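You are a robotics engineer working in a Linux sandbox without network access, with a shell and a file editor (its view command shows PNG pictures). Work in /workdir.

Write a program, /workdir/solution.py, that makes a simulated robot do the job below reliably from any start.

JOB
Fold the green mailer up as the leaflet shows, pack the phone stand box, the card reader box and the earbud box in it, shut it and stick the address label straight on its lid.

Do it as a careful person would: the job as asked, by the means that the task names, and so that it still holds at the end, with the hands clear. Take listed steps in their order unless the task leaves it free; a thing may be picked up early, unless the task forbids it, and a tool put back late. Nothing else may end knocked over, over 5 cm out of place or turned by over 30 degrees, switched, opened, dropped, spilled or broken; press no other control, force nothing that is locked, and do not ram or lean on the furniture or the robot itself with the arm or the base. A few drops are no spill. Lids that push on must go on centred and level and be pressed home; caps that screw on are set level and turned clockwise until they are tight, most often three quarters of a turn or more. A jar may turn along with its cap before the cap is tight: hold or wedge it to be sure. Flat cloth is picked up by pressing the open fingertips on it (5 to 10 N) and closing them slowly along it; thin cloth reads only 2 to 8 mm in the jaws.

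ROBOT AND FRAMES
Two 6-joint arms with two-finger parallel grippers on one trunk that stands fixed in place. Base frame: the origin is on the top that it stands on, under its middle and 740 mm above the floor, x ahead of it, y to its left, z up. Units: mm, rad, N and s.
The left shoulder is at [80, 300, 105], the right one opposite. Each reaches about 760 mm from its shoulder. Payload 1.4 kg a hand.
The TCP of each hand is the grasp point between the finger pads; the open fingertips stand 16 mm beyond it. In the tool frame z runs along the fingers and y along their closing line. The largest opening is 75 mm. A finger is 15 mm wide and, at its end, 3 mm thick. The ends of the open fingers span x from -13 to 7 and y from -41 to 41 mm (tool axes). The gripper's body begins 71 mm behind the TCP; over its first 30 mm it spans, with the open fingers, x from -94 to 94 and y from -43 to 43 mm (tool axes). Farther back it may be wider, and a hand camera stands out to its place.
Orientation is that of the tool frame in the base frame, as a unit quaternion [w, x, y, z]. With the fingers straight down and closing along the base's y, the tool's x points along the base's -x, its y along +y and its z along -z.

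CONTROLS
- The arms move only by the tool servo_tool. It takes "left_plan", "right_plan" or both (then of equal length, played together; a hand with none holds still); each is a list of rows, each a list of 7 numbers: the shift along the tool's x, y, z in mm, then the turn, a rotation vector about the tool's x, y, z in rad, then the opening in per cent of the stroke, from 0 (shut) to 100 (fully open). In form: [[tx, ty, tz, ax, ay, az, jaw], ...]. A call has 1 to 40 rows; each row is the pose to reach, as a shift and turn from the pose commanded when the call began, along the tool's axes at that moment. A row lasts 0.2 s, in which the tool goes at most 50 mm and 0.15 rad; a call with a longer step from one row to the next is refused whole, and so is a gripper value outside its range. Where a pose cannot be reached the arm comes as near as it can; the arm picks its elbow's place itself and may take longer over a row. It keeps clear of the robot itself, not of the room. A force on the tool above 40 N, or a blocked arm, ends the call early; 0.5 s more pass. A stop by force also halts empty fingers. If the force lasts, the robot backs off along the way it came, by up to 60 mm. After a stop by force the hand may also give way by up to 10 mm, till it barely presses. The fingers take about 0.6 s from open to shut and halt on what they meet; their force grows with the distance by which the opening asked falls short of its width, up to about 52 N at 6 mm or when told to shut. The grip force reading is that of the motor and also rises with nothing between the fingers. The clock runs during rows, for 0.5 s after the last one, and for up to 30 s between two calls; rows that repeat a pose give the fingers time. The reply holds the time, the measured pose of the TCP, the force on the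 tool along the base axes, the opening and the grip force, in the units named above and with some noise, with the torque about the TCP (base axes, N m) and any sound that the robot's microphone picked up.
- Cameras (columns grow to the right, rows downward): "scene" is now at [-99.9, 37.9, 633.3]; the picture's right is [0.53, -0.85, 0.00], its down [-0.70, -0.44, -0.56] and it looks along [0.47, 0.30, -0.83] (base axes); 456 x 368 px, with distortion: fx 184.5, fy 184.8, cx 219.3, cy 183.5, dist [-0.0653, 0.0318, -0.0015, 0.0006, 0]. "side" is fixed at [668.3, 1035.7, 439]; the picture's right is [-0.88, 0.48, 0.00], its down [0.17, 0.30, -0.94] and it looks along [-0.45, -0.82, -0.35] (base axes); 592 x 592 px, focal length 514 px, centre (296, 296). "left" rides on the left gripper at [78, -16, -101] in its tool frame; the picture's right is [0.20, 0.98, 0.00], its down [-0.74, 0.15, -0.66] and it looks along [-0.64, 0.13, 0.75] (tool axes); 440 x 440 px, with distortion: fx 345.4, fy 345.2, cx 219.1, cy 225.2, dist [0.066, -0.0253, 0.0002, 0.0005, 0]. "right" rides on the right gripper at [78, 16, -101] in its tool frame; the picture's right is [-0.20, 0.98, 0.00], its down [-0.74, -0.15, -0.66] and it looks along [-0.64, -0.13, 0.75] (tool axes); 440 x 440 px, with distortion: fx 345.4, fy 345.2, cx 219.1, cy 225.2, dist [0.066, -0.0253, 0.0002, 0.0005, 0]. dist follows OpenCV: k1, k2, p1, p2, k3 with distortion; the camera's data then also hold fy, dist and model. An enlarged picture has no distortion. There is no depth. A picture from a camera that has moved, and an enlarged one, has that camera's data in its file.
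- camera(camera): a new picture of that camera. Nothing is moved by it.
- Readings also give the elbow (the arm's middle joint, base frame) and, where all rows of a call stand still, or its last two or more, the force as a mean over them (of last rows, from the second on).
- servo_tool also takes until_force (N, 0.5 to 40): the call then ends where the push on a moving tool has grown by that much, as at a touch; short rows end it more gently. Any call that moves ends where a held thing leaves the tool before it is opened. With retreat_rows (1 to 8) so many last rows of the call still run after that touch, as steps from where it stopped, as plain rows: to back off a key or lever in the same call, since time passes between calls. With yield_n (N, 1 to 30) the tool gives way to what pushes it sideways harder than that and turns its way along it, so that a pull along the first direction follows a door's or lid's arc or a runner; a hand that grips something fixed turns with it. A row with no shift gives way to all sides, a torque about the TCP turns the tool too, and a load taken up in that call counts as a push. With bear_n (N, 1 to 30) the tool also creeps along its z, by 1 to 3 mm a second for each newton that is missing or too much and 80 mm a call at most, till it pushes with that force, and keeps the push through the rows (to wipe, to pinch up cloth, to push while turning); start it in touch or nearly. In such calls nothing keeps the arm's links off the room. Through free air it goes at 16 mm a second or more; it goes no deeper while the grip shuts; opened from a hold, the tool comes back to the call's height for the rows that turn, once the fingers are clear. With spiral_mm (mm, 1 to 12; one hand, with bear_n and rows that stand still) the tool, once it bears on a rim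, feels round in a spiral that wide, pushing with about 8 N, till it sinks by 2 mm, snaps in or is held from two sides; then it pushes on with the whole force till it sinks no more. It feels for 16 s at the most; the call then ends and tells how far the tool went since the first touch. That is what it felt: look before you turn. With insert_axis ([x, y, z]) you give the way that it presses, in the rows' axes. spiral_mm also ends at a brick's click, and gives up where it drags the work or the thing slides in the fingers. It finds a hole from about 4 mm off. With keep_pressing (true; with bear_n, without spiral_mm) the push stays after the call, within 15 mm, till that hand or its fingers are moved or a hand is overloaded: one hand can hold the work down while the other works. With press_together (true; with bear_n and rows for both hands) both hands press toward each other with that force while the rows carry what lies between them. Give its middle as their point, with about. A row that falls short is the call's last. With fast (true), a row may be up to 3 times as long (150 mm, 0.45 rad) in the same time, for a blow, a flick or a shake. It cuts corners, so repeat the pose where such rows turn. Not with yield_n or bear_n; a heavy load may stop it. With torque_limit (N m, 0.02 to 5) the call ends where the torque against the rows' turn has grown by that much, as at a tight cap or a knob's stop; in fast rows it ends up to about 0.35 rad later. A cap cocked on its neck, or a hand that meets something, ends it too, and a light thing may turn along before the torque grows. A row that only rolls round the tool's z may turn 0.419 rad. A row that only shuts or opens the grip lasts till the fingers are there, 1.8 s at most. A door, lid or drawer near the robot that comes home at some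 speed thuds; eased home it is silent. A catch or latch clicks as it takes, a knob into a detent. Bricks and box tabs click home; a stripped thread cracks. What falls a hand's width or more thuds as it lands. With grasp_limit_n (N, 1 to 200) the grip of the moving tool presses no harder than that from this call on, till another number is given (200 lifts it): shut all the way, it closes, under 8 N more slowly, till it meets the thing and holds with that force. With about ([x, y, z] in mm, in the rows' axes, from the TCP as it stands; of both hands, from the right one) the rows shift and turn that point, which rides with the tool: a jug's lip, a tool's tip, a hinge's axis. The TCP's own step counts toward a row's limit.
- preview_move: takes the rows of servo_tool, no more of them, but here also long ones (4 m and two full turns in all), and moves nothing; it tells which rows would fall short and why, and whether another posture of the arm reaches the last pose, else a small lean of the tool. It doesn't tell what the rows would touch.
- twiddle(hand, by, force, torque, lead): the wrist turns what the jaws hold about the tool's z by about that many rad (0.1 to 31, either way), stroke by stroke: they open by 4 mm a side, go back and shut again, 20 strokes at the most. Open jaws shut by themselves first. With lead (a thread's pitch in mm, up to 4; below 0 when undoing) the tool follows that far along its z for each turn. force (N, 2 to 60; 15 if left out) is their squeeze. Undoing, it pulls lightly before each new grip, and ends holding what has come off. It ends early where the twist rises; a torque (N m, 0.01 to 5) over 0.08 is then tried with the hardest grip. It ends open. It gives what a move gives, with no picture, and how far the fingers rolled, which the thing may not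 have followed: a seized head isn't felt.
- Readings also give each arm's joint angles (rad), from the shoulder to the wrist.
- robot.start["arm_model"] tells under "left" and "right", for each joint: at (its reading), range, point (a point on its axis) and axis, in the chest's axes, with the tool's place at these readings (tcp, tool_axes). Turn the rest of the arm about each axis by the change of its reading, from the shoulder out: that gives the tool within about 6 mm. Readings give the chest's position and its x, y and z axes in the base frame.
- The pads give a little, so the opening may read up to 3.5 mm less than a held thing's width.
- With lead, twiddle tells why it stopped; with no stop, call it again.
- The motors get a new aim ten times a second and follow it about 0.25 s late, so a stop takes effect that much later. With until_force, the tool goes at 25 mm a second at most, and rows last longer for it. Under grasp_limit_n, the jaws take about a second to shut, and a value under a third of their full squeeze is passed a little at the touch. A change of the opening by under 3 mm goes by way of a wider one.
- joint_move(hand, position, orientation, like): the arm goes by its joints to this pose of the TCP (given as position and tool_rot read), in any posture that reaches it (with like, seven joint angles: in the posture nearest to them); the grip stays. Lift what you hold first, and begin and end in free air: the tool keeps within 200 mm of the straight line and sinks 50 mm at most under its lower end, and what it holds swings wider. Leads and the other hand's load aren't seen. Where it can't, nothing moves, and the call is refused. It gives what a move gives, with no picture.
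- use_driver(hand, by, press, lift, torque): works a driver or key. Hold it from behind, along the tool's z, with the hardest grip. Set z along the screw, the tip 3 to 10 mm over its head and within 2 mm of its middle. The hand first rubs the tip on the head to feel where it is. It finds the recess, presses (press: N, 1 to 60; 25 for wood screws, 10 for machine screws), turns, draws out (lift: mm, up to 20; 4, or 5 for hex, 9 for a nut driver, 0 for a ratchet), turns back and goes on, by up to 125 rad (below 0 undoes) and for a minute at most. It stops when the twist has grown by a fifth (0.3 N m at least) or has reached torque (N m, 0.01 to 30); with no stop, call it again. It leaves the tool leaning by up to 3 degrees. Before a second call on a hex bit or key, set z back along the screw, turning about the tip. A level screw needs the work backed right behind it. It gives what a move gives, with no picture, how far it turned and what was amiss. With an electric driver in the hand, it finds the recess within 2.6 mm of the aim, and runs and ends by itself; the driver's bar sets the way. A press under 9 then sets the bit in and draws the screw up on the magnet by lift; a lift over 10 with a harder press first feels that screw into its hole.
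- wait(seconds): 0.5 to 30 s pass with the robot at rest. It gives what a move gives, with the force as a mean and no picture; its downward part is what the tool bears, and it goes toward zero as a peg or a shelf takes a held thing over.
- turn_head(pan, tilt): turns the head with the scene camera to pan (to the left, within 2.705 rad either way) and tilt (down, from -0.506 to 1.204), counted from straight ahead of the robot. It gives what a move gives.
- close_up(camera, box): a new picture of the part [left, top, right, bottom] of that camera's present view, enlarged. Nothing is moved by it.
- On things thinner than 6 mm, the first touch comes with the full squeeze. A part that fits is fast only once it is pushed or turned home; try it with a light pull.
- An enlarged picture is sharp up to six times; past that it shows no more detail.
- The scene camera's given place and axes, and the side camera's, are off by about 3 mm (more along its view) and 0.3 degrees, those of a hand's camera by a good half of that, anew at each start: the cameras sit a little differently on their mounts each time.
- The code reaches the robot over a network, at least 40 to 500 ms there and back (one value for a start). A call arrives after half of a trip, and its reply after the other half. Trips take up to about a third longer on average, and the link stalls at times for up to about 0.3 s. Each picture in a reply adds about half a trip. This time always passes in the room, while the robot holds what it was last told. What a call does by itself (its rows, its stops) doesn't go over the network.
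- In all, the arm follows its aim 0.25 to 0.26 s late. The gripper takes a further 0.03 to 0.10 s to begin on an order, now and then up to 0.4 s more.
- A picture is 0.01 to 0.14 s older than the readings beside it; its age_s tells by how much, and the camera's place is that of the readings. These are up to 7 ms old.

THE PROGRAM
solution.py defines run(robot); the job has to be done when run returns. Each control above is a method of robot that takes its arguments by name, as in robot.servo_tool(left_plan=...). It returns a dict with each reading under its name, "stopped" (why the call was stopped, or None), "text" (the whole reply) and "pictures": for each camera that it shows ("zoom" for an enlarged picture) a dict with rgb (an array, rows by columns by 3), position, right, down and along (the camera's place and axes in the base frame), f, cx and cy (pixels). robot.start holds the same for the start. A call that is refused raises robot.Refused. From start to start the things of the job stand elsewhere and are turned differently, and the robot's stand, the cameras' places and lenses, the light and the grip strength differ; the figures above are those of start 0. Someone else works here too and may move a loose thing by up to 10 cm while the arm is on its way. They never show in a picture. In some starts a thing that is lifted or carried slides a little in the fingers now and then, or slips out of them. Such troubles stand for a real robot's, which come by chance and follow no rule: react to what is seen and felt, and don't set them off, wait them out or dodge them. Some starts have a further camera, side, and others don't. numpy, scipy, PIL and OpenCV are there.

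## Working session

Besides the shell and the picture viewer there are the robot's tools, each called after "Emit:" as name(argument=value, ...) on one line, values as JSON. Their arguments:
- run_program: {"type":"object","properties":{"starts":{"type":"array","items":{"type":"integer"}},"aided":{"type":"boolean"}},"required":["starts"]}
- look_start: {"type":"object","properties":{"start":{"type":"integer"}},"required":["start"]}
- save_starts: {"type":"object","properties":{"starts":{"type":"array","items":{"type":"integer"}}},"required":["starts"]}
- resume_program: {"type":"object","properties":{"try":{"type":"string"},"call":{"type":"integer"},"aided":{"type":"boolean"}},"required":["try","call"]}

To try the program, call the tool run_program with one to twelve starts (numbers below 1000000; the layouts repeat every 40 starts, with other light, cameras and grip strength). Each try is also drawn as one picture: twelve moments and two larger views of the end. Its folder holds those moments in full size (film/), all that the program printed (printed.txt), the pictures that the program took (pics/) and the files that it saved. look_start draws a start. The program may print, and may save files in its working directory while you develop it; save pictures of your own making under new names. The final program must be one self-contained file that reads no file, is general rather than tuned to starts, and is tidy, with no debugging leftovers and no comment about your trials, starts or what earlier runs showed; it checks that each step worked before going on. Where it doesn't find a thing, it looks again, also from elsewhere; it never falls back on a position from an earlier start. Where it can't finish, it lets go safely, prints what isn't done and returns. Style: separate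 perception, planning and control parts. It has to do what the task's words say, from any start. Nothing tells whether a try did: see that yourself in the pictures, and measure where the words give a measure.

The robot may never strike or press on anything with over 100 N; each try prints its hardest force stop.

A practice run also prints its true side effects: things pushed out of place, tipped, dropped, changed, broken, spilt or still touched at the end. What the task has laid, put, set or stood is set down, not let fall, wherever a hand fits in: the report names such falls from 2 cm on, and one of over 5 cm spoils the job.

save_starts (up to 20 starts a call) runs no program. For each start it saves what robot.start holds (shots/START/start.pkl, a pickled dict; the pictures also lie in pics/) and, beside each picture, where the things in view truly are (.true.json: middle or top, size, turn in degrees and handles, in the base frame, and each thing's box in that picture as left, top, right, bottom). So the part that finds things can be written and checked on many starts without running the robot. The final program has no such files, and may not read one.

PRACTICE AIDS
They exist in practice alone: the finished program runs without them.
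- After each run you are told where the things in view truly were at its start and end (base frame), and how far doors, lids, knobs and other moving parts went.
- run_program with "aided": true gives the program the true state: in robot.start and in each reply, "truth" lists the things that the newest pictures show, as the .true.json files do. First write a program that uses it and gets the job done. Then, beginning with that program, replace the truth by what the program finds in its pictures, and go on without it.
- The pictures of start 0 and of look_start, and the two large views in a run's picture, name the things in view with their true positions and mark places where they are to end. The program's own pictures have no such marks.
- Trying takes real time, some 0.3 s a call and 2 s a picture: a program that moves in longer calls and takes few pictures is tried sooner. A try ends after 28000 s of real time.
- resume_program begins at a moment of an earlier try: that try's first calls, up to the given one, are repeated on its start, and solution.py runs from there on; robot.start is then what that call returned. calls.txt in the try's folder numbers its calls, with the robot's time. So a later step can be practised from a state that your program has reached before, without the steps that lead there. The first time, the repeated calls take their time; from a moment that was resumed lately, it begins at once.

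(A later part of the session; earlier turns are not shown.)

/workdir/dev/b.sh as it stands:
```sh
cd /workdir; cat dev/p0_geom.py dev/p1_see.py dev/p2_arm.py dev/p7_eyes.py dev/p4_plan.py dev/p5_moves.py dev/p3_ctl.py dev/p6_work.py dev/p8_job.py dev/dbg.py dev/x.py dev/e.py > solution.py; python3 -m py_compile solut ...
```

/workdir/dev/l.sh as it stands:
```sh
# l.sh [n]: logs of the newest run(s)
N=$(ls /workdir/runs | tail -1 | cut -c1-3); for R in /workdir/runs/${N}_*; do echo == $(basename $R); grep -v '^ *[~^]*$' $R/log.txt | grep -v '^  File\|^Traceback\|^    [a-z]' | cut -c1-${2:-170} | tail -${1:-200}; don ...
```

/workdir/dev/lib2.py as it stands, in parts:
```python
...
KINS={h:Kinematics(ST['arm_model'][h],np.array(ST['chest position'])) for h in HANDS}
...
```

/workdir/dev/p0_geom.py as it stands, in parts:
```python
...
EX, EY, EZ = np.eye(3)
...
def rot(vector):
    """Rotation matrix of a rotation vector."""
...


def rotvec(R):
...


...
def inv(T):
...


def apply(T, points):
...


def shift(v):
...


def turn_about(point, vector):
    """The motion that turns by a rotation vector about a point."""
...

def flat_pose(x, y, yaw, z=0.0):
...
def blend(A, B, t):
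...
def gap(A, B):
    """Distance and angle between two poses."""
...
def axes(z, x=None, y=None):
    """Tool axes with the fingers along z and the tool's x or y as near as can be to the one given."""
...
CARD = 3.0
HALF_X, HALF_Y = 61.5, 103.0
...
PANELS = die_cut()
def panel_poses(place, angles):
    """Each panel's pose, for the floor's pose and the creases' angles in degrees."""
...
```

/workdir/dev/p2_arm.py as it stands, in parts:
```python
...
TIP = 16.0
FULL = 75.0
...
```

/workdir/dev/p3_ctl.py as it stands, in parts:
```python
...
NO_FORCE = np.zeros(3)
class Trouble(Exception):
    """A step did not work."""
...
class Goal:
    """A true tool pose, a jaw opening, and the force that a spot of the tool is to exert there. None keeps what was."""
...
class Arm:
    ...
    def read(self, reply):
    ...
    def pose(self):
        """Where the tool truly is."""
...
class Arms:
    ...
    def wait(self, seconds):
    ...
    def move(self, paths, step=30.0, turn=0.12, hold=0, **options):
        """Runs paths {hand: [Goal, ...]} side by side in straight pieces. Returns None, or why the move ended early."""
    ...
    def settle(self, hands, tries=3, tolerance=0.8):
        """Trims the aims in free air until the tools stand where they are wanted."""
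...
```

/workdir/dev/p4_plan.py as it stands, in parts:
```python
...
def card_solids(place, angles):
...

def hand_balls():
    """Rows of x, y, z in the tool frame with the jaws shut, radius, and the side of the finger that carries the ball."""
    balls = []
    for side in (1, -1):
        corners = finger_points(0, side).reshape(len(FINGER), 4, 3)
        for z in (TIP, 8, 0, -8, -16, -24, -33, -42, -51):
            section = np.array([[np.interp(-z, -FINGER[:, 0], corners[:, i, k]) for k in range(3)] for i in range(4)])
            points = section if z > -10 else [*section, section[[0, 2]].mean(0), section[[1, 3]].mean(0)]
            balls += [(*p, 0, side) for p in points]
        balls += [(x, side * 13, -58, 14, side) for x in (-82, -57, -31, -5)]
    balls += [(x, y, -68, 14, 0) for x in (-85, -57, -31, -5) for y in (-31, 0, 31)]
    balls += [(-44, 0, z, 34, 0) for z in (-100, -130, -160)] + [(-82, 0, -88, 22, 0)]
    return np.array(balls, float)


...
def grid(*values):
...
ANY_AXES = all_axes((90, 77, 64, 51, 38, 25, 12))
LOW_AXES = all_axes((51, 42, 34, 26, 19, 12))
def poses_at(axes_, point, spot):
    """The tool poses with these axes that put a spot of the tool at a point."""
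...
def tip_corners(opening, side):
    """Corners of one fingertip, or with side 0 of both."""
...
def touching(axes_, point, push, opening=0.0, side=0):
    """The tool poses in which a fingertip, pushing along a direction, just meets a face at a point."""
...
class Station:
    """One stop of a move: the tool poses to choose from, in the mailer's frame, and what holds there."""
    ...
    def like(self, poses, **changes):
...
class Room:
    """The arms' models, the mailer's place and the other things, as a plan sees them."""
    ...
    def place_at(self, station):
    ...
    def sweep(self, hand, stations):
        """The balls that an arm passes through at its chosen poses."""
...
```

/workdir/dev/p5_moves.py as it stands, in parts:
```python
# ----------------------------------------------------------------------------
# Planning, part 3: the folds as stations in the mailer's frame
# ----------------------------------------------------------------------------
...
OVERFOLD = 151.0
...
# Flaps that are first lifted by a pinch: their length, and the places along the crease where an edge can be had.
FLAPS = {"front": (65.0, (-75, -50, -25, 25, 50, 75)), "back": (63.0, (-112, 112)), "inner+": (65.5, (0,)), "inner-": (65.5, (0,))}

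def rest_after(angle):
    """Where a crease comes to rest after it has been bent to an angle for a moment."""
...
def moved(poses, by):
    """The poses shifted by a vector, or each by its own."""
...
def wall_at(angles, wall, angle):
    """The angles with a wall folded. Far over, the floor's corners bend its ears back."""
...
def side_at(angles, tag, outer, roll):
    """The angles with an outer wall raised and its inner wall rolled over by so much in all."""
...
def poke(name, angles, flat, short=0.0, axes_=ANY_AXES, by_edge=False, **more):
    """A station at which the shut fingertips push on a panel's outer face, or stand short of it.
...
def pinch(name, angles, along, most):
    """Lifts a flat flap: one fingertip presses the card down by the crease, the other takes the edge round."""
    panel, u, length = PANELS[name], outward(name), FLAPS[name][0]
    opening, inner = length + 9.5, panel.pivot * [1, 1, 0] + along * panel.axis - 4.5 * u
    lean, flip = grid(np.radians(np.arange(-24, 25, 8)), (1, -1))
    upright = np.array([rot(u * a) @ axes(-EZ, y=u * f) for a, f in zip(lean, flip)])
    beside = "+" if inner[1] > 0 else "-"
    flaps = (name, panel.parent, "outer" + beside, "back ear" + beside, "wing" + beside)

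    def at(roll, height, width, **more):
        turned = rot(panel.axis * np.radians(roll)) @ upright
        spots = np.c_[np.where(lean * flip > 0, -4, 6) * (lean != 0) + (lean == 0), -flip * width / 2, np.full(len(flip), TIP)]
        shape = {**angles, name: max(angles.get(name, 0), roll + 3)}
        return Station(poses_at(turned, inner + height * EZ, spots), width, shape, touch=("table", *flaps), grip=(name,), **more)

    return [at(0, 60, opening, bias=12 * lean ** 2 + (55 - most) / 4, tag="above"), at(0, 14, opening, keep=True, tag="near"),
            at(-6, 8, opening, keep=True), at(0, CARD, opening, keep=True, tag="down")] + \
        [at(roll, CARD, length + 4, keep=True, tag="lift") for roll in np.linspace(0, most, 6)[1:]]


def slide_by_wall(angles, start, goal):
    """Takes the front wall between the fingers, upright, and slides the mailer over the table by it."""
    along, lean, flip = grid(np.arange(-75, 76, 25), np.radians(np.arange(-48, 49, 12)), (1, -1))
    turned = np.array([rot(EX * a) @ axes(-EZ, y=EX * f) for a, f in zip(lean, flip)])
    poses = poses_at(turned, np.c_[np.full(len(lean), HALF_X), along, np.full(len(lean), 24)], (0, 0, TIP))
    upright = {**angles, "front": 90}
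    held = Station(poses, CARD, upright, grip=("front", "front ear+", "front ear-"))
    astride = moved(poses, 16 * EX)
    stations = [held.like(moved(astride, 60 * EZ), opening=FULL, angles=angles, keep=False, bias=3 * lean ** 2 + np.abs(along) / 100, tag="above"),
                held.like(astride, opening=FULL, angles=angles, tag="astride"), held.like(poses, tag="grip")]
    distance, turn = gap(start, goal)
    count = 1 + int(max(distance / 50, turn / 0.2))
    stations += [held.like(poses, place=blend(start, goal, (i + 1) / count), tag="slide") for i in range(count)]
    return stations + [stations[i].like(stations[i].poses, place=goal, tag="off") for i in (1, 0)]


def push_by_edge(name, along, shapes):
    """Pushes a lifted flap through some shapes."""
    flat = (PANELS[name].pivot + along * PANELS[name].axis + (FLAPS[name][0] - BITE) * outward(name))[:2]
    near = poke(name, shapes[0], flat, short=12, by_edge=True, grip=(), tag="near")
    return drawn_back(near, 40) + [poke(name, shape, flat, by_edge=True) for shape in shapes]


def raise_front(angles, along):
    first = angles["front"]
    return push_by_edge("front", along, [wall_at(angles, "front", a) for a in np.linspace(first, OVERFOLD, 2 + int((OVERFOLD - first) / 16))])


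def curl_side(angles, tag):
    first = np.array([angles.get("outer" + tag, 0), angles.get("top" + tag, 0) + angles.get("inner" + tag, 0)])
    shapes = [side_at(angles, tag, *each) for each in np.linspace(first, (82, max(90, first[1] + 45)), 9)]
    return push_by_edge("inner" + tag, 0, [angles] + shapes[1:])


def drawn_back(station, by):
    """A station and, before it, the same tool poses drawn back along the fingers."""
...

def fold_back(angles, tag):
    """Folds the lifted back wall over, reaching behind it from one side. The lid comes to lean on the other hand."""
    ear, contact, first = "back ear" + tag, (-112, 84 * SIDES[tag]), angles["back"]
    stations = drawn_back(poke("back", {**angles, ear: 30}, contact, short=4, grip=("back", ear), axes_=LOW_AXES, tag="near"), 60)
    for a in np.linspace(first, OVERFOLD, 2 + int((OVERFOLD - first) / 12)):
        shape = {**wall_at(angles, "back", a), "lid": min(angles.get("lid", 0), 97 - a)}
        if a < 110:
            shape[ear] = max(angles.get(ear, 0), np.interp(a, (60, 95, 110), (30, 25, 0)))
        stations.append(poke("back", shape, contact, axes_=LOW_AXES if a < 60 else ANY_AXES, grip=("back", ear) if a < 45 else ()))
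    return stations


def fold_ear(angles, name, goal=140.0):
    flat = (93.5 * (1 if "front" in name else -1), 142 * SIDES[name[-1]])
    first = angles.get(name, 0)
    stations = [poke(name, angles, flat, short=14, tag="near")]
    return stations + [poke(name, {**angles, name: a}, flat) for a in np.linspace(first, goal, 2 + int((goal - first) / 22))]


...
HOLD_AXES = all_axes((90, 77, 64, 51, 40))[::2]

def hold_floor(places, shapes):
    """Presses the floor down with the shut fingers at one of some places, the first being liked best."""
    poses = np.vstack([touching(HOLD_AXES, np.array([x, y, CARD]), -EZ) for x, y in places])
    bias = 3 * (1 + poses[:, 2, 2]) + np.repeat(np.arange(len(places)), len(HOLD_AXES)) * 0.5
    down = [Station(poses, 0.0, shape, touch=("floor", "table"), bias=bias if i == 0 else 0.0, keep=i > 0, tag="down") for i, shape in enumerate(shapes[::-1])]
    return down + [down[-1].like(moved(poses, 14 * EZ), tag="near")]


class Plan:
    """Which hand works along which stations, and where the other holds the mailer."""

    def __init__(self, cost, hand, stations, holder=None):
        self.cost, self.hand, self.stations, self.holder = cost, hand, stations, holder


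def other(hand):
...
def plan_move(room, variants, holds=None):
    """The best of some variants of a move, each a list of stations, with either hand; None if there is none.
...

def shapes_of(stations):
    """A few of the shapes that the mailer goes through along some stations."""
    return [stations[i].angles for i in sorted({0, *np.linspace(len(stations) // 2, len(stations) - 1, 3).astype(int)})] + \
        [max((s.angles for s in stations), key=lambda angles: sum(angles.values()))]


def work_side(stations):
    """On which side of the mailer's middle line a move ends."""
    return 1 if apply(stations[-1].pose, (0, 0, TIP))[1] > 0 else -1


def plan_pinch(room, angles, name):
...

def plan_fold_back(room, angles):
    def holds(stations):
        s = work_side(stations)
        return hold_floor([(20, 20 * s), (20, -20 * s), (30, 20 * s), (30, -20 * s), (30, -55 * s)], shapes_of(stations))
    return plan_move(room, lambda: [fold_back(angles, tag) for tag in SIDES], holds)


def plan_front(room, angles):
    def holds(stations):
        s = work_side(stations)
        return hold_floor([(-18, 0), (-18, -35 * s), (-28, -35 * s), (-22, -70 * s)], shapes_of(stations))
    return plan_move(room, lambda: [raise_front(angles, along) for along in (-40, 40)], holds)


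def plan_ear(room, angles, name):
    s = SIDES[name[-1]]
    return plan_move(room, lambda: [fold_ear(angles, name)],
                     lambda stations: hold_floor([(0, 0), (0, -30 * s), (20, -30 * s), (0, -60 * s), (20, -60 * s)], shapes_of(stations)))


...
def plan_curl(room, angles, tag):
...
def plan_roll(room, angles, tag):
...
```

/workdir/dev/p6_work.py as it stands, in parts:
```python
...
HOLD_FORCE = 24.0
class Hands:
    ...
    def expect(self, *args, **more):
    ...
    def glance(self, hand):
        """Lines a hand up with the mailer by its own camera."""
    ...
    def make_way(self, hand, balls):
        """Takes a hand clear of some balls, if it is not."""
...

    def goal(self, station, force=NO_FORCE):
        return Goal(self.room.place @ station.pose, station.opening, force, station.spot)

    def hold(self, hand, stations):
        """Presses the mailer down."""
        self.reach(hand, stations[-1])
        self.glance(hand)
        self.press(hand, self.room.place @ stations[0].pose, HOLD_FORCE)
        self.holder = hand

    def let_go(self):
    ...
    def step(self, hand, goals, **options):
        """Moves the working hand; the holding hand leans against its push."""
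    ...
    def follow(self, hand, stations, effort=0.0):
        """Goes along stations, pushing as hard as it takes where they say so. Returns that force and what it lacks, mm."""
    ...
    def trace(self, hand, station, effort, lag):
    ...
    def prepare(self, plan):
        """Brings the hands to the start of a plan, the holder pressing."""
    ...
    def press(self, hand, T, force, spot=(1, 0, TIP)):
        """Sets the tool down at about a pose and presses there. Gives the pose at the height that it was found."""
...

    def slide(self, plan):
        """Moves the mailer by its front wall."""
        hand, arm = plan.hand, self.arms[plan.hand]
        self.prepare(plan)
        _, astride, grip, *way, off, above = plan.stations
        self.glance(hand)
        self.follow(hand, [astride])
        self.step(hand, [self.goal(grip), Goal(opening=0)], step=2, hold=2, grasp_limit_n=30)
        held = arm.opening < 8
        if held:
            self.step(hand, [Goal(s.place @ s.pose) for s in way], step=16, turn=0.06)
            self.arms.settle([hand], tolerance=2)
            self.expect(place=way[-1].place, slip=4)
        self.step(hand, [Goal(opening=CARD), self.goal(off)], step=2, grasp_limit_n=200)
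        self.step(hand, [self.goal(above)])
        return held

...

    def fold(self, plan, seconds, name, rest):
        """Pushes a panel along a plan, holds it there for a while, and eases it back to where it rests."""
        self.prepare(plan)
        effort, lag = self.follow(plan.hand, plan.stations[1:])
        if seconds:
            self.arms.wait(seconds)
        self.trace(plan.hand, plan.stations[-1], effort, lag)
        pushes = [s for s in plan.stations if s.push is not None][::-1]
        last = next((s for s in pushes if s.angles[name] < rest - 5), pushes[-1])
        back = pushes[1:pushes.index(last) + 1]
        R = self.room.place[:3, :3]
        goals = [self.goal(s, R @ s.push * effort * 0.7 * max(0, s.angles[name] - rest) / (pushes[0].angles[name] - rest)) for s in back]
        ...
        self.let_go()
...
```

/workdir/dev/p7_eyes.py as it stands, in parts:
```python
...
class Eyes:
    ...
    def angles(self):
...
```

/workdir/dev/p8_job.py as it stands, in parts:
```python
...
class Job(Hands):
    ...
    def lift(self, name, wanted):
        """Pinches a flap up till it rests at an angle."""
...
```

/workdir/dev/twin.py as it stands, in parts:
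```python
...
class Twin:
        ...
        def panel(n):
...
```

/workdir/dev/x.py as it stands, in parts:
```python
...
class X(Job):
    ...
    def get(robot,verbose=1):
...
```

View /workdir/runs/043_start18/film.png

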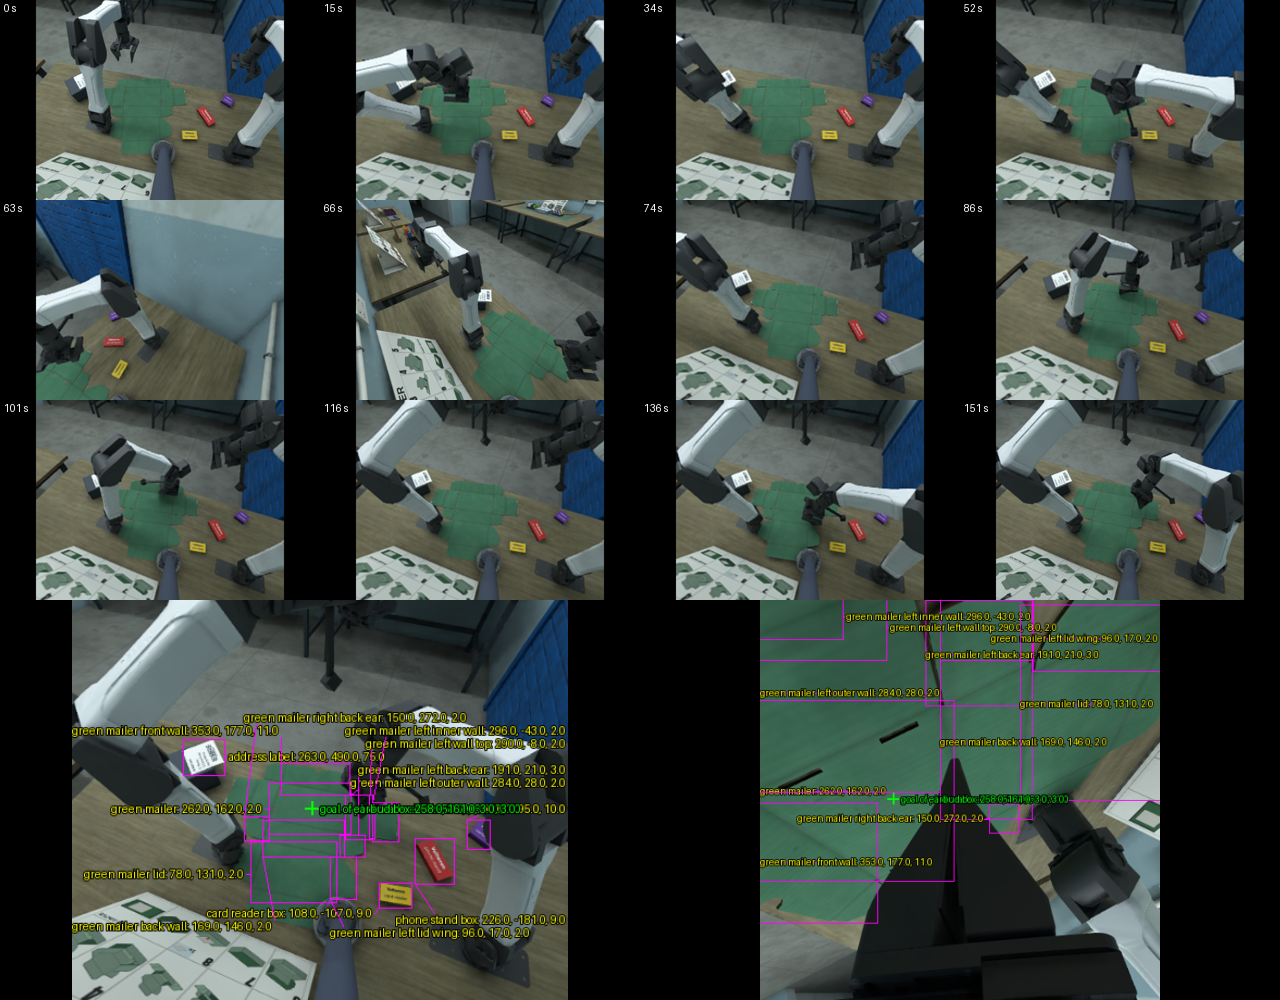

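```bash
cd /workdir
python3 - <<'E'
s=open('dev/p6_work.py').read()
old=s[s.index("    def slide(self, plan):"):s.index("    def fold(self, plan, seconds")]
s=s.replace(old,'''    def take_wall(self, plan):
        """Grips the front wall, which stands it upright."""
        hand, (above, astride, grip) = plan.hand, plan.stations[:3]
        self.make_way(other(hand), [self.room.sweep(hand, plan.stations)])
        self.reach(hand, above)
        self.glance(hand)
        self.follow(hand, [astride])
        self.step(hand, [self.goal(grip), Goal(opening=0)], step=2, hold=2, grasp_limit_n=200)
        self.trace(hand, grip, 0, 0)
        if self.arms[hand].opening > 8:
            self.free_wall(plan, grip, astride, above)
            raise Trouble("the front wall was not gripped")

    def free_wall(self, plan, grip, off, above):
        self.step(plan.hand, [self.goal(grip, opening=CARD), self.goal(off)], step=2)
        self.step(plan.hand, [self.goal(above)])

    def carry(self, hand, stations):
        self.step(hand, [self.goal(s, opening=0) for s in stations], step=14, turn=0.06)
        self.trace(hand, stations[-1], 0, 0)

    def slide(self, plan):
        """Moves the mailer by its front wall."""
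        self.take_wall(plan)
        self.carry(plan.hand, plan.stations[3:-2])
        self.arms.settle([plan.hand], tolerance=2)
        self.free_wall(plan, *plan.stations[-3:])
        self.expect(place=plan.stations[-1].place, slip=4)

    def bend_front(self, plan, seconds):
        """Folds the front wall far over in the fingers and holds it so, that it may stay upright."""
        self.take_wall(plan)
        over, hand = plan.stations[3:-2], plan.hand
        self.carry(hand, over[:-1])
        self.arms.settle([hand], tries=2)
        self.arms.wait(seconds)
        self.trace(hand, over[-2], 0, 0)
        self.carry(hand, over[-2::-1] + over[-1:])
        self.free_wall(plan, *plan.stations[-3:])
        self.expect({"front": 90, "front ear+": -18, "front ear-": -18}, 8, slip=4)

    def crease_back(self, plan, seconds):
        """Lifts the floor by the front wall while the other hand pins the back wall to the table."""
        hand, place = plan.hand, self.room.place
        self.take_wall(plan)
        self.room.place, self.angles = place, plan.stations[2].angles
        self.hold(other(hand), plan.holder, look=False)
        up, down = ([s for s in plan.stations if s.tag == tag] for tag in ("up", "down"))
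        self.carry(hand, up)
        self.arms.wait(seconds)
        self.trace(hand, up[-1], 0, 0)
        self.carry(hand, down[:1])
        self.let_go()
        self.room.place, self.angles = down[0].place, down[0].angles
        self.make_way(other(hand), [self.room.sweep(hand, down), *[card_balls(s.place, s.angles) for s in down]])
        self.room.place = place
        self.carry(hand, down[1:])
        self.free_wall(plan, *plan.stations[-3:])
        self.expect({"back": down[0].angles["back"]}, 10, slip=6)

    def pinch(self, plan, name, wanted, press=25.0):
        """Pinches a flap up, again and again till it should rest at the angle wanted."""
        hand, arm = plan.hand, self.arms[plan.hand]
        self.prepare(plan)
        _, near, _, down, *lift = plan.stations
        self.follow(hand, [near])
        first, length = -1 if lift[-1].pose[2, 1] > 0 else 1, FLAPS[name][0]
        axis, most = self.room.place[:3, :3] @ PANELS[name].axis, np.degrees(gap(down.pose, lift[-1].pose)[1])
        T, corners = self.room.place @ down.pose, tip_corners(down.opening, first)
        inner = corners[apply(T, corners)[:, 2] < apply(T, corners)[:, 2].min() + 1].mean(0)
        middle = inner * [1, 0, 1]
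        seated = self.press(hand, turn_about(apply(T, inner), -axis * CARD / down.opening) @ T, press, middle)
        seated = turn_about(apply(seated, middle), axis * (rotvec(arm.pose[:3, :3] @ seated[:3, :3].T) @ axis)) @ seated
        pivot, rest, held = apply(seated, inner), self.angles.get(name, 0) + self.angles.get("top" + name[-1], 0), True

        def rolled(angle, width, opening=None, share=1.0):
            """The hand rolled about the inner fingertip, which bears that share more of the push than the outer one."""
            spot = inner + first * (width - down.opening) / 2 * EY
            T = turn_about(pivot, axis * np.radians(angle)) @ seated
            return Goal(shift(pivot - apply(T, spot)) @ T, opening, -press * EZ, middle + (spot - middle) * share)

        def holds(goals, squeeze, **options):
            why = self.arms.move({hand: goals}, turn=0.1, grasp_limit_n=squeeze, **options)
            if why: print("   ", why[:90])
            self.trace(hand, down, 0, np.degrees(rotvec(arm.pose[:3, :3] @ seated[:3, :3].T) @ axis))
            return not why and arm.opening > reach - 15

        while held and rest < wanted:
            reach, flat = length * np.cos(np.radians(rest)), rest < 10
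            held = holds([rolled(3 * t, reach + 3, 0, t) for t in [0, 0, 0, *np.linspace(0, 1, 28 if flat else 6)]], 7)
            if held and flat:
                held = holds([rolled(a, arm.opening, share=t) for a, t in ((1.5, 0.5), (0, 0), (-1, -0.3))], 7, hold=3)
                pivot = pivot * EZ + apply(arm.pose, inner + first * (arm.opening + 2 - down.opening) / 2 * EY) * [1, 1, 0]
                held = held and holds([rolled(a, arm.opening + 2, share=t) for a, t in ((-1, -0.3), (-1, -0.3), (0, 0.3), (1, 1))], self.G)
            if held:
                held = holds([rolled(a, arm.opening + 2) for a in np.linspace(4, most, 13)], self.G if flat else 11, hold=6)
            if held:
                top = most + rest
                rest, width = rest_after(top), min(arm.opening + 12, FULL)
                self.step(hand, [rolled(a, arm.opening + 2) for a in np.linspace(most, most - top + rest, 4)[1:]], turn=0.1)
                self.step(hand, [rolled(most - top + rest, width, width), rolled(3, width)], grasp_limit_n=200)
        aim = arm.aim
        self.step(hand, [Goal(shift(-5 * aim[:3, 2]) @ aim), Goal(opening=max(arm.opening, 30)), Goal(shift(-65 * aim[:3, 2]) @ aim)], step=12, grasp_limit_n=200)
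        self.expect({name: rest}, 8 if held else 30, slip=4)

''')
s=s.replace('''    def goal(self, station, force=NO_FORCE):
        return Goal(self.room.place @ station.pose, station.opening, force, station.spot)
''','''    def goal(self, station, force=NO_FORCE, opening=None):
        return Goal(self.room.place_at(station) @ station.pose, station.opening if opening is None else opening, force, station.spot)
''')
s=s.replace('''    def hold(self, hand, stations):
        """Presses the mailer down."""
        self.reach(hand, stations[-1])
        self.glance(hand)
        self.press(hand, self.room.place @ stations[0].pose, HOLD_FORCE)''','''    def hold(self, hand, stations, look=True):
        """Presses the mailer down."""
        self.reach(hand, stations[-1])
        if look:
            self.glance(hand)
        self.press(hand, self.room.place @ stations[-2].pose, HOLD_FORCE)''')
open('dev/p6_work.py','w').write(s)

s=open('dev/p5_moves.py').read()
old=s[s.index("def slide_by_wall("):s.index("def push_by_edge(")]
s=s.replace(old,'''def by_wall(angles, states):
    """Takes the front wall between the fingers and leads the mailer through some states, each a tag, a place and angles."""
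    along, lean, flip = grid(np.arange(-75, 76, 25), np.radians(np.arange(-48, 49, 12)), (1, -1))
    turned = np.array([rot(EX * a) @ axes(-EZ, y=EX * f) for a, f in zip(lean, flip)])
    poses = poses_at(turned, np.c_[np.full(len(lean), HALF_X), along, np.full(len(lean), 28)], (0, 0, TIP))
    held = Station(poses, CARD, {**angles, "front": 90}, grip=("front", "front ear+", "front ear-"))

    def astride(shape, **more):
        wide = np.clip(24 + 66 * np.cos(np.radians(shape["front"])), 30, FULL)
        at = moved(poses, (wide / 2 - 9 - 6 * (shape["front"] > 75)) * EX - 6 * (shape["front"] < 60) * EZ)
        return held.like(at, opening=wide, angles=shape, tag="astride", **more), held.like(moved(at, 55 * EZ), opening=wide, angles=shape, tag="above", **more)

    stations = [*astride(angles)[::-1], held.like(poses, tag="grip")]
    stations[0].keep, stations[0].bias = False, 3 * lean ** 2 + np.abs(along) / 100
    for tag, place, shape in states:
        T = turn_about(PANELS["front"].pivot, PANELS["front"].axis * np.radians(shape["front"] - 90))
        stations.append(held.like(T @ poses, place=place, angles=shape, tag=tag, touch=("table",)))
    return stations + list(astride({**shape, "front": 90 if states[0][0] == "over" else max(angles["front"], 45)}, place=place))


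def slide_by_wall(angles, start, goal):
    distance, turn = gap(start, goal)
    count = 1 + int(max(distance / 50, turn / 0.2))
    return by_wall(angles, [("slide", blend(start, goal, (i + 1) / count), {**angles, "front": 90}) for i in range(count)])


def bend_front(angles, place, most):
    states = [("over", place, wall_at(angles, "front", a)) for a in np.linspace(90, most, 5)[1:]]
    return by_wall(angles, states + [("upright", place, {**angles, "front": 90, "front ear+": -18, "front ear-": -18})])


def crease_back(angles, place, most):
    """Tips the floor up round the back crease, and sets it down again with the back wall at the angle it has kept."""
    def tipped(tag, angle, back):
        T = place @ turn_about(PANELS["back"].pivot, -PANELS["back"].axis * np.radians(angle))
        return tag, T, {**angles, "back": back, "front": 90 - min(angle / 4, 12)}

    rest = rest_after(most)
    return by_wall(angles, [tipped("up", a, a) for a in np.linspace(0, most, 7)[1:]] + [tipped("down", a, rest) for a in np.linspace(rest, 0, 4)])


''')
old=s[s.index("def raise_front("):s.index("def curl_side(")]
s=s.replace(old,'')
old=s[s.index("def hold_floor("):s.index("class Plan:")]
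s=s.replace(old,'''def hold_down(places, during):
    """Presses the card down with the shut fingers at one of some places, the first being liked best, during another hand's stations."""
    poses = np.vstack([touching(HOLD_AXES, np.array([x, y, CARD]), -EZ) for x, y in places])
    bias = 3 * (1 + poses[:, 2, 2]) + np.repeat(np.arange(len(places)), len(HOLD_AXES)) * 0.5
    under = "floor" if places[0][0] > -HALF_X else "back"
    picked = sorted({0, *np.linspace(len(during) // 2, len(during) - 1, 3).astype(int), np.argmax([sum(s.angles.values()) for s in during])})
    stations = []
    for each in (during[i] for i in picked[::-1]):
        moves = inv(panel_poses(np.eye(4), each.angles)["floor"]) @ panel_poses(np.eye(4), each.angles)[under]
        stations.append(Station(moves @ poses, 0.0, each.angles, touch=(under, "table"), bias=0.0 if stations else bias, keep=bool(stations), tag="down"))
        stations[-1].place = each.place
    return stations + [stations[-1].like(moved(poses, 14 * EZ), tag="near")]


''')
s=s.replace('''        moves = inv(panel_poses(np.eye(4), each.angles)["floor"]) @ panel_poses(np.eye(4), each.angles)[under]
        stations.append(Station(moves @ poses,''','''        stations.append(Station(panel_poses(np.eye(4), each.angles)[under] @ poses,''')
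old=s[s.index("def shapes_of("):s.index("def work_side(")]
s=s.replace(old,'')
old=s[s.index("def plan_front("):s.index("def plan_ear(")]
s=s.replace(old,'''def plan_bend_front(room, angles):
    for most in (153, 149, 145):
        plan = plan_move(room, lambda: [bend_front(angles, room.place, most)])
        if plan:
            return plan
    return None


def plan_crease_back(room, angles):
    def holds(stations):
        s = -work_side(stations)
        return hold_down([(x, y * s) for x in (-82, -90) for y in (50, 80)], [each for each in stations if each.tag in ("grip", "up")])

    for most in (95, 80, 65):
        plan = plan_move(room, lambda: [crease_back(angles, room.place, most)], holds)
        if plan:
            return plan
    return None


''')
s=s.replace("hold_floor(","hold_down(").replace("shapes_of(stations)","stations")
s=s.replace('"back": (63.0, (-112, 112)), ','')
s=s.replace('''    beside = "+" if inner[1] > 0 else "-"
    flaps = (name, panel.parent, "outer" + beside, "back ear" + beside, "wing" + beside)
''','''    flaps = (name, panel.parent, "outer+", "outer-")
''')
open('dev/p5_moves.py','w').write(s)

s=open('dev/p4_plan.py').read()
s=s.replace('''def hand_balls():''','''def card_balls(place, angles):
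    """Rows of centre and radius that cover the mailer roughly."""
    solids = card_solids(place, angles).values()
    return np.array([(*(solid.middle + (corner - solid.middle) * t), 22) for solid in solids for corner in solid.corners[::2] for t in (0.3, 0.9)])


def hand_balls():''')
open('dev/p4_plan.py','w').write(s)
E
cat dev/lib2.py; cat dev/t13.py | head -40; grep -n "def expect" -A16 dev/p7_eyes.py; grep -n "def track" -A14 dev/p7_eyes.py
```

```text
import sys,os; os.environ['OPENBLAS_NUM_THREADS']='1'; sys.path.insert(0,'/workdir/dev')
for _f in ('p0_geom','p1_see','p2_arm','p4_plan','p5_moves','p3_ctl','p7_eyes','p6_work','p8_job','dbg','x'): exec(compile(open(f'/workdir/dev/{_f}.py').read(),_f,'exec'))
def things(s):
    T={}
    for f in glob.glob(f'/workdir/shots/{s%40}/pics/*.true.json'):
        for t in json.load(open(f))['things']: T[t['name'].replace('green mailer ','')]=t
    return T
def mailer(T):
    m=T['green mailer']; y=np.radians(m['yaw']); c=np.array(m['centre'][:2]); best=None
    for k in range(4):
        M=flat_pose(*c,y+k*np.pi/2); e=0
        for n,p in PANELS.items():
            if n in TN and TN[n] in T: e+=np.linalg.norm(apply(M,[*p.outline.mean(0),0])[:2]-T[TN[n]]['centre'][:2])
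        if 'inside' in T: e+=np.linalg.norm(apply(M,[-4,0,0])[:2]-T['inside']['top'][:2])
        if best is None or e<best[0]: best=e,M
    return best[1]
class FR:
    def __init__(s,n): s.start=pickle.load(open(f'/workdir/shots/{n}/start.pkl','rb'))
ST=pickle.load(open('/workdir/shots/23/start.pkl','rb'))
KINS={h:Kinematics(ST['arm_model'][h],np.array(ST['chest position'])) for h in HANDS}
_s=open('/workdir/dev/lib.py').read(); exec(_s[_s.index('def bdr'):])
def room_of(s):
    T=things(s); th={n:Box(flat_pose(*T[n]['centre'][:2],np.radians(T[n]['yaw'])),sp.size) for n,sp in ITEMS.items() if n in T}
    if 'label feeder' in T: th['feeder']=Box(flat_pose(*T['label feeder']['centre'][:2],np.radians(T['label feeder']['yaw'])),FEEDER)
    return Room(KINS,mailer(T),th)
from lib import *
for P in eval(sys.argv[1]):
    r=Room(KINS,flat_pose(P[0],P[1],np.radians(P[2])),{}); o=''; t0=time.time()
    for n,f in seq():
        if len(sys.argv)>2 and not any(n.startswith(k) for k in sys.argv[2:]): continue
        p=f(r); o+=' %s:%s'%(n,'%s%.1f'%(p.hand[0],p.cost) if p else '--')
    print(P,o,'%.0fs'%(time.time()-t0),flush=True)
264:    def expect(self, angles=(), spread=3.0, place=None, slip=0.0):
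265-        """Takes note of what a move should have done to the mailer, and by how many mm that may have slipped."""
266-        for name in angles:
267-            self.belief.put("mailer", angles[name], spread, 3 + CARD_SHAPE.creases.index(name))
268-        if place is not None:
269-            self.belief.put("mailer", [*place[:2, 3], yaw_of(place)], np.zeros(3), slice(3))
270-        self.belief.blur("mailer", [slip, slip, slip / 120], slice(3))
271-
272-    def solids(self):
273-        """The loose things that have been found."""
274-        found = {name: Box(shape.poses(self.belief[name])["box"], shape.size) for name, shape in ITEMS.items() if name in self.belief}
275-        if "label" in self.belief:
276-            place = flat_pose(*self.belief["label"])
277-            found["feeder"] = Box(place @ shift(-LABEL_AHEAD * EY), FEEDER)
278-            found["label"] = Box(place @ shift((LABEL.foot - 2) * EZ), (*LABEL.size[:2], 4))
279-        return found
280-
247:    def track(self, view):
248-        """Fits the mailer to a picture; if it is not where it was, looks farther round."""
249-        self.belief.blur("mailer", [0.5, 0.5, 0.003], slice(3))
250-        if self.fit(view, "mailer"):
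251-            return True
252-        before = copy.deepcopy(self.belief)
253-        self.belief.blur("mailer", [40, 40, 0.15], slice(3))
254-        if len(before.last[2]) >= 30 and self.fit(view, "mailer", (12, 7, 4, 2.5, 2), rough=True):
255-            return True
256-        self.recall(before)
257-        return False
258-
259-    def recall(self, belief):
260-        self.belief = belief
261-        for hand in HANDS:
```

```bash
cd /workdir; cat > dev/t30.py <<'E'
# t30.py "[(x,y,yaw)]" [op prefixes]: op costs at places
from lib2 import *
def seq():
    a={}; o=[('pf',lambda r:plan_pinch(r,{},'front'))]
    o.append(('bend',lambda r:plan_bend_front(r,{'front':50})))
    a1={'front':90,'front ear+':-18,'front ear-':-18}; o.append(('crease',lambda r:plan_crease_back(r,a1)))
    a2={**a1,'back':48}; o.append(('back',lambda r:plan_fold_back(r,a2)))
    a={**a1,'back':90,'lid':-22,'back ear+':-18,'back ear-':-18}
    for n in ('front ear-','back ear-','front ear+','back ear+'):
        o.append((n[0]+'e'+n[-1],lambda r,a=a,n=n:plan_ear(r,a,n))); a={**a,n:80}
    for t in '-+':
        o.append(('pi'+t,lambda r,a=a,t=t:plan_pinch(r,a,'inner'+t))); a={**a,'inner'+t:22}
        o.append(('curl'+t,lambda r,a=a,t=t:plan_curl(r,a,t))); a=side_at(a,t,45,60)
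        o.append(('roll'+t,lambda r,a=a,t=t:plan_roll(r,a,t))); a=side_at(a,t,90,180)
    return o
if __name__=='__main__':
  for P in eval(sys.argv[1]):
    r=Room(KINS,flat_pose(P[0],P[1],np.radians(P[2])),{}); o=''; t0=time.time()
    for n,f in seq():
        if len(sys.argv)>2 and not any(n.startswith(k) for k in sys.argv[2:]): continue
        p=f(r); o+=' %s:%s'%(n,'%s%.1f'%(p.hand[0],p.cost) if p else '--')
        if p and n in('bend','crease'): o+='(%.0f)'%max(s.angles['front' if n=='bend' else 'back'] for s in p.stations if s.tag in('over','up'))
    print(P,o,'%.0fs'%(time.time()-t0),flush=True)
E
cd dev; export MALLOC_TRIM_THRESHOLD_=1000000000 MALLOC_MMAP_THRESHOLD_=1000000000; python3 t30.py "[(300,100,8),(340,100,0),(300,200,0),(260,170,13),(320,40,0)]"
```

```text
(300, 100, 8)  pf:l0.4 bend:l0.3(153) crease:r2.7(95) back:-- fe-:r1.6 be-:r1.1 fe+:l1.3 be+:l1.3 pi-:-- curl-:r0.4 roll-:r1.3 pi+:l2.0 curl+:l0.4 roll+:l1.3 24s
(340, 100, 0)  pf:l0.4 bend:-- crease:r2.7(95) back:-- fe-:r1.5 be-:r1.1 fe+:l1.4 be+:l1.0 pi-:-- curl-:r0.4 roll-:r1.3 pi+:-- curl+:l0.5 roll+:l1.4 20s
(300, 200, 0)  pf:l0.4 bend:l0.6(149) crease:r0.7(80) back:-- fe-:r1.5 be-:r1.0 fe+:l1.4 be+:l1.1 pi-:-- curl-:r0.3 roll-:r1.8 pi+:-- curl+:-- roll+:l1.8 18s
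(260, 170, 13)  pf:l0.4 bend:l0.2(153) crease:r0.6(65) back:-- fe-:r1.5 be-:r1.1 fe+:l1.2 be+:-- pi-:-- curl-:r0.4 roll-:r1.7 pi+:l1.9 curl+:l0.5 roll+:-- 18s
(320, 40, 0)  pf:l0.4 bend:-- crease:l0.9(95) back:-- fe-:r1.5 be-:r1.2 fe+:l1.4 be+:l1.2 pi-:-- curl-:r0.4 roll-:r1.2 pi+:-- curl+:l0.4 roll+:l1.3 19s
```

```bash
cd /workdir/dev; export MALLOC_TRIM_THRESHOLD_=1000000000 MALLOC_MMAP_THRESHOLD_=1000000000; sed -n '/def bdr/,$p' lib.py; DBG=1 python3 t30.py "[(300,100,8)]" back pi- 2>&1 | cut -c1-220 | head -40
```

```text
def bdr(T):
    z=T[:3,2]; b=bearing_of(z); d=np.degrees(np.arcsin(-z[2])); R0=tool_axes(b,d,0)[0]; return '(%.0f,%.0f,%.0f)'%(b,d,np.degrees(np.arctan2(T[:3,0]@R0[:,1],T[:3,0]@R0[:,0])))
def culprits(r,hand,s,which,balls=()):
    K=r.kins[hand]; T=r.place@s.poses[which]; q,bey=K.solve(T); ik=(K.slack(T)>0.04)&(np.abs(q[:,4]-np.pi/2)<1.35)
    C=arm_balls(K,q,s.opening); S=r.solids(s.angles); up=np.float32([0,0,3000]); fr={'table/pole':clearance(C,{},(),s.touch),'own':own_clearance(K,C)}
    if len(balls): fr['other']=clearance(C+up,{},[b+[0,0,3000,0] for b in balls])
    for n in S: fr[n]=clearance(C+up,{n:Solid(shift(up)@S[n].pose,S[n].outline,S[n].low,S[n].high)},(),s.touch,s.grip)
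    A=np.array(list(fr.values())); o={}
    for i in range(len(T)):
        if not ik[i]: k='reach' if bey[i]>-12 else 'J%d'%(np.minimum(q[i]-K.low-np.eye(6)[4]*.2,K.high-q[i]-np.eye(6)[4]*.2).argmin()+1); v=0
        else: k=list(fr)[A[:,i].argmin()]; v=A[:,i].min()
        if v>0: k='ok'
        n,b=o.get(k,(0,-999)); o[k]=(n+1,max(b,v))
    return ' '.join('%s:%d(%.0f)'%(k,*v) for k,v in o.items())
def stuck(r,hand,st,balls=()):
    i=r.stuck
    if i==0: return 'at 0: '+culprits(r,hand,st[0],np.flatnonzero(np.isfinite(st[0].bias)),balls)
    w=r.trail[-1][0]; nxt=w
    if not st[i].keep: nxt=np.flatnonzero(np.sqrt(np.maximum(3-st[i-1].poses[w,:3,:3].reshape(-1,9)@st[i].poses[:,:3,:3].reshape(-1,9).T,0)).min(0)<.42)
    return 'at %d/%d (%d left: %s): '%(i,len(st),len(w),''.join(bdr(st[i-1].poses[k]) for k in w[:3]))+culprits(r,hand,st[i],nxt,balls)
def debug():
    old=Room.chain
    def chain(s,hand,stations,balls=(),**k):
        c=old(s,hand,stations,balls,**k)
        print('  ',hand,'holder' if len(balls) else 'actor','ok %.1f %s->%s'%(c,bdr(stations[0].pose),bdr(stations[-1].pose)) if np.isfinite(c) else stuck(s,hand,stations,balls))
        return c
    Room.chain=chain
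if os.environ.get('DBG'): debug()
   left actor ok 1.0 (-19,42,-18)->(22,51,18)
   left actor ok 1.0 (0,26,-72)->(-18,38,-90)
   right actor ok 1.0 (0,42,18)->(0,51,18)
   right actor ok 2.1 (76,42,-126)->(18,38,180)
   right holder at 0: J6:539(0) other:290(-4) reach:1227(0) lid:256(-4) front:127(-2) wing-:25(-11) tuck:11(-15) front ear-:65(-6) back ear-:24(-10) table/pole:16(-23) J4:18(0) back:2(-7)
   right holder at 0: J6:517(0) tuck:12(-11) lid:225(-9) reach:1332(0) other:330(-6) front:117(-2) J4:9(0) front ear-:26(-14) back ear-:7(-17) wing-:9(-11) table/pole:15(-23) back ear+:1(-15)
   left holder at 0: J6:775(0) other:1208(-26) J4:398(0) lid:13(-30) reach:206(0)
   left holder at 0: J6:779(0) wing-:3(-11) other:364(-3) lid:402(-4) front:290(-2) J4:435(0) reach:114(0) front ear+:87(-6) wing+:37(-6) table/pole:42(-23) back ear+:30(-4) tuck:7(-14) back:7(-1) front ear-:3(-14)
   left actor at 6/9 (1 left: (-69,67,-71)): back ear-:1(-8)
   right actor at 6/9 (4 left: (-53,63,124)(-111,67,71)(-40,58,135)): front ear-:2(-8) J4:1(0) back ear-:1(-6)
   left actor at 6/9 (1 left: (-66,70,-67)): wing-:1(-4)
   right actor at 6/9 (3 left: (-48,66,130)(-114,70,67)(-35,60,141)): back ear-:2(-1) J4:1(0)
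   left actor at 7/9 (1 left: (-70,66,-72)): back ear-:1(-5)
   right actor at 7/9 (4 left: (-54,62,123)(-41,57,134)(-110,66,72)): back ear-:2(-4) J4:1(0) front ear-:1(-5)
   left actor at 7/9 (1 left: (-66,70,-67)): wing-:1(-1)
   right actor at 8/9 (2 left: (-55,61,122)(-42,57,132)): back ear-:2(-3)
(300, 100, 8)  back:-- pi-:-- 43s
```

```bash
cd /workdir; python3 - <<'E'
s=open('dev/p5_moves.py').read()
old=s[s.index("def fold_back("):s.index("def fold_ear(")]
s=s.replace(old,'''def fold_back(angles, along):
    """Folds the creased back wall far over, reaching under the lid."""
    contact, first = (-115, along), angles["back"]
    stations = drawn_back(poke("back", angles, contact, short=8, axes_=LOW_AXES, tag="near"), 50)
    for a in np.linspace(first, OVERFOLD, 2 + int((OVERFOLD - first) / 12)):
        stations.append(poke("back", wall_at(angles, "back", a), contact, axes_=LOW_AXES if a < 65 else ANY_AXES))
    return stations


''')
old=s[s.index("def plan_fold_back("):s.index("def plan_bend_front(")]
s=s.replace(old,'''def plan_fold_back(room, angles):
    """The other hand holds the front wall, about opposite the push and so that the lid has to give way little."""
    for lid in (140, 128, 116):
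        def holds(stations):
            states = [("hold", room.place, {**s.angles, "lid": min(0, lid - s.angles["back"])}) for s in stations[2::2] + stations[-1:]]
            holder = by_wall(angles, states)
            along = apply(stations[-1].pose, (0, 0, TIP))[1]
            holder[0].bias = ((holder[2].poses[:, 1, 3] - along) / 50) ** 2
            return holder[:-2] + [holder[i].like(holder[i].poses, tag=holder[i].tag, angles={**angles, "back": 90}) for i in (1, 0)]
        plan = plan_move(room, lambda: [fold_back(angles, along) for along in (-45, 0, 45)], holds)
        if plan:
            return plan
    return None


''')
open('dev/p5_moves.py','w').write(s)
s=open('dev/t30.py').read()
old=s[s.index("    a={}; o="):s.index("    return o")]
s=s.replace(old,'''    o=[('pf',lambda r:plan_pinch(r,{},'front'))]+[('pi'+t,lambda r,t=t:plan_pinch(r,{'front':45},'inner'+t)) for t in '-+']
    a={'inner+':22,'inner-':22}
    o.append(('bend',lambda r,a=a:plan_bend_front(r,{**a,'front':50})))
    a={**a,'front':90,'front ear+':-18,'front ear-':-18}; o.append(('crease',lambda r,a=a:plan_crease_back(r,a)))
    a={**a,'back':48}; o.append(('back',lambda r,a=a:plan_fold_back(r,a)))
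    a={**a,'back':90,'lid':-5,'back ear+':-18,'back ear-':-18}
    for n in ('front ear-','back ear-','front ear+','back ear+'):
        o.append((n[0]+'e'+n[-1],lambda r,a=a,n=n:plan_ear(r,a,n))); a={**a,n:80}
    for t in '-+':
        o.append(('curl'+t,lambda r,a=a,t=t:plan_curl(r,a,t))); a=side_at(a,t,45,60)
        o.append(('roll'+t,lambda r,a=a,t=t:plan_roll(r,a,t))); a=side_at(a,t,90,180)
''')
s=s.replace("        if p and n in('bend'","        if p and n=='back': o+='(%.0f y%.0f h%.0f %s)'%(p.holder[-3].angles['lid'],apply(p.stations[-1].pose,(0,0,TIP))[1],p.holder[2].pose[1,3],bdr(p.holder[2].pose))\n        if p and n in('bend'")
open('dev/t30.py','w').write(s)
E
cd dev; export MALLOC_TRIM_THRESHOLD_=1000000000 MALLOC_MMAP_THRESHOLD_=1000000000; (python3 t30.py "[(300,100,8),(340,100,0),(300,200,0)]" & python3 t30.py "[(260,170,13),(300,40,0),(270,100,0)]"; wait)
```

```text
(260, 170, 13)  pf:l0.4 pi-:l0.6 pi+:-- bend:l0.2(153) crease:r0.6(65) back:-- fe-:r1.7 be-:r1.2 fe+:l1.2 be+:-- curl-:r0.4 roll-:r1.2 curl+:l0.5 roll+:-- 41s
(300, 100, 8)  pf:l0.4 pi-:l0.8 pi+:l0.6 bend:l0.3(153) crease:r2.7(95) back:-- fe-:r1.7 be-:r1.2 fe+:l1.5 be+:l1.4 curl-:r0.4 roll-:r1.2 curl+:l0.5 roll+:l1.6 41s
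(300, 40, 0)  pf:l0.4 pi-:r0.7 pi+:l0.6 bend:l1.2(149) crease:r0.8(95) back:-- fe-:r1.4 be-:r1.3 fe+:l1.5 be+:l1.3 curl-:r0.4 roll-:r1.2 curl+:l0.5 roll+:l1.3 22s
(340, 100, 0)  pf:l0.4 pi-:l0.8 pi+:l0.5 bend:-- crease:r2.7(95) back:-- fe-:r1.7 be-:r1.2 fe+:l1.5 be+:l1.1 curl-:r0.4 roll-:r1.2 curl+:l1.4 roll+:l1.3 33s
(270, 100, 0)  pf:l0.4 pi-:l0.6 pi+:l0.7 bend:l0.3(153) crease:r1.2(80) back:-- fe-:r1.3 be-:r1.3 fe+:l1.4 be+:l1.5 curl-:r0.3 roll-:r1.2 curl+:l0.5 roll+:l1.6 23s
(300, 200, 0)  pf:l0.4 pi-:l0.5 pi+:l0.5 bend:l0.7(149) crease:r0.7(80) back:-- fe-:r1.6 be-:r1.2 fe+:l1.5 be+:l1.2 curl-:r0.3 roll-:r1.2 curl+:-- roll+:-- 26s
```

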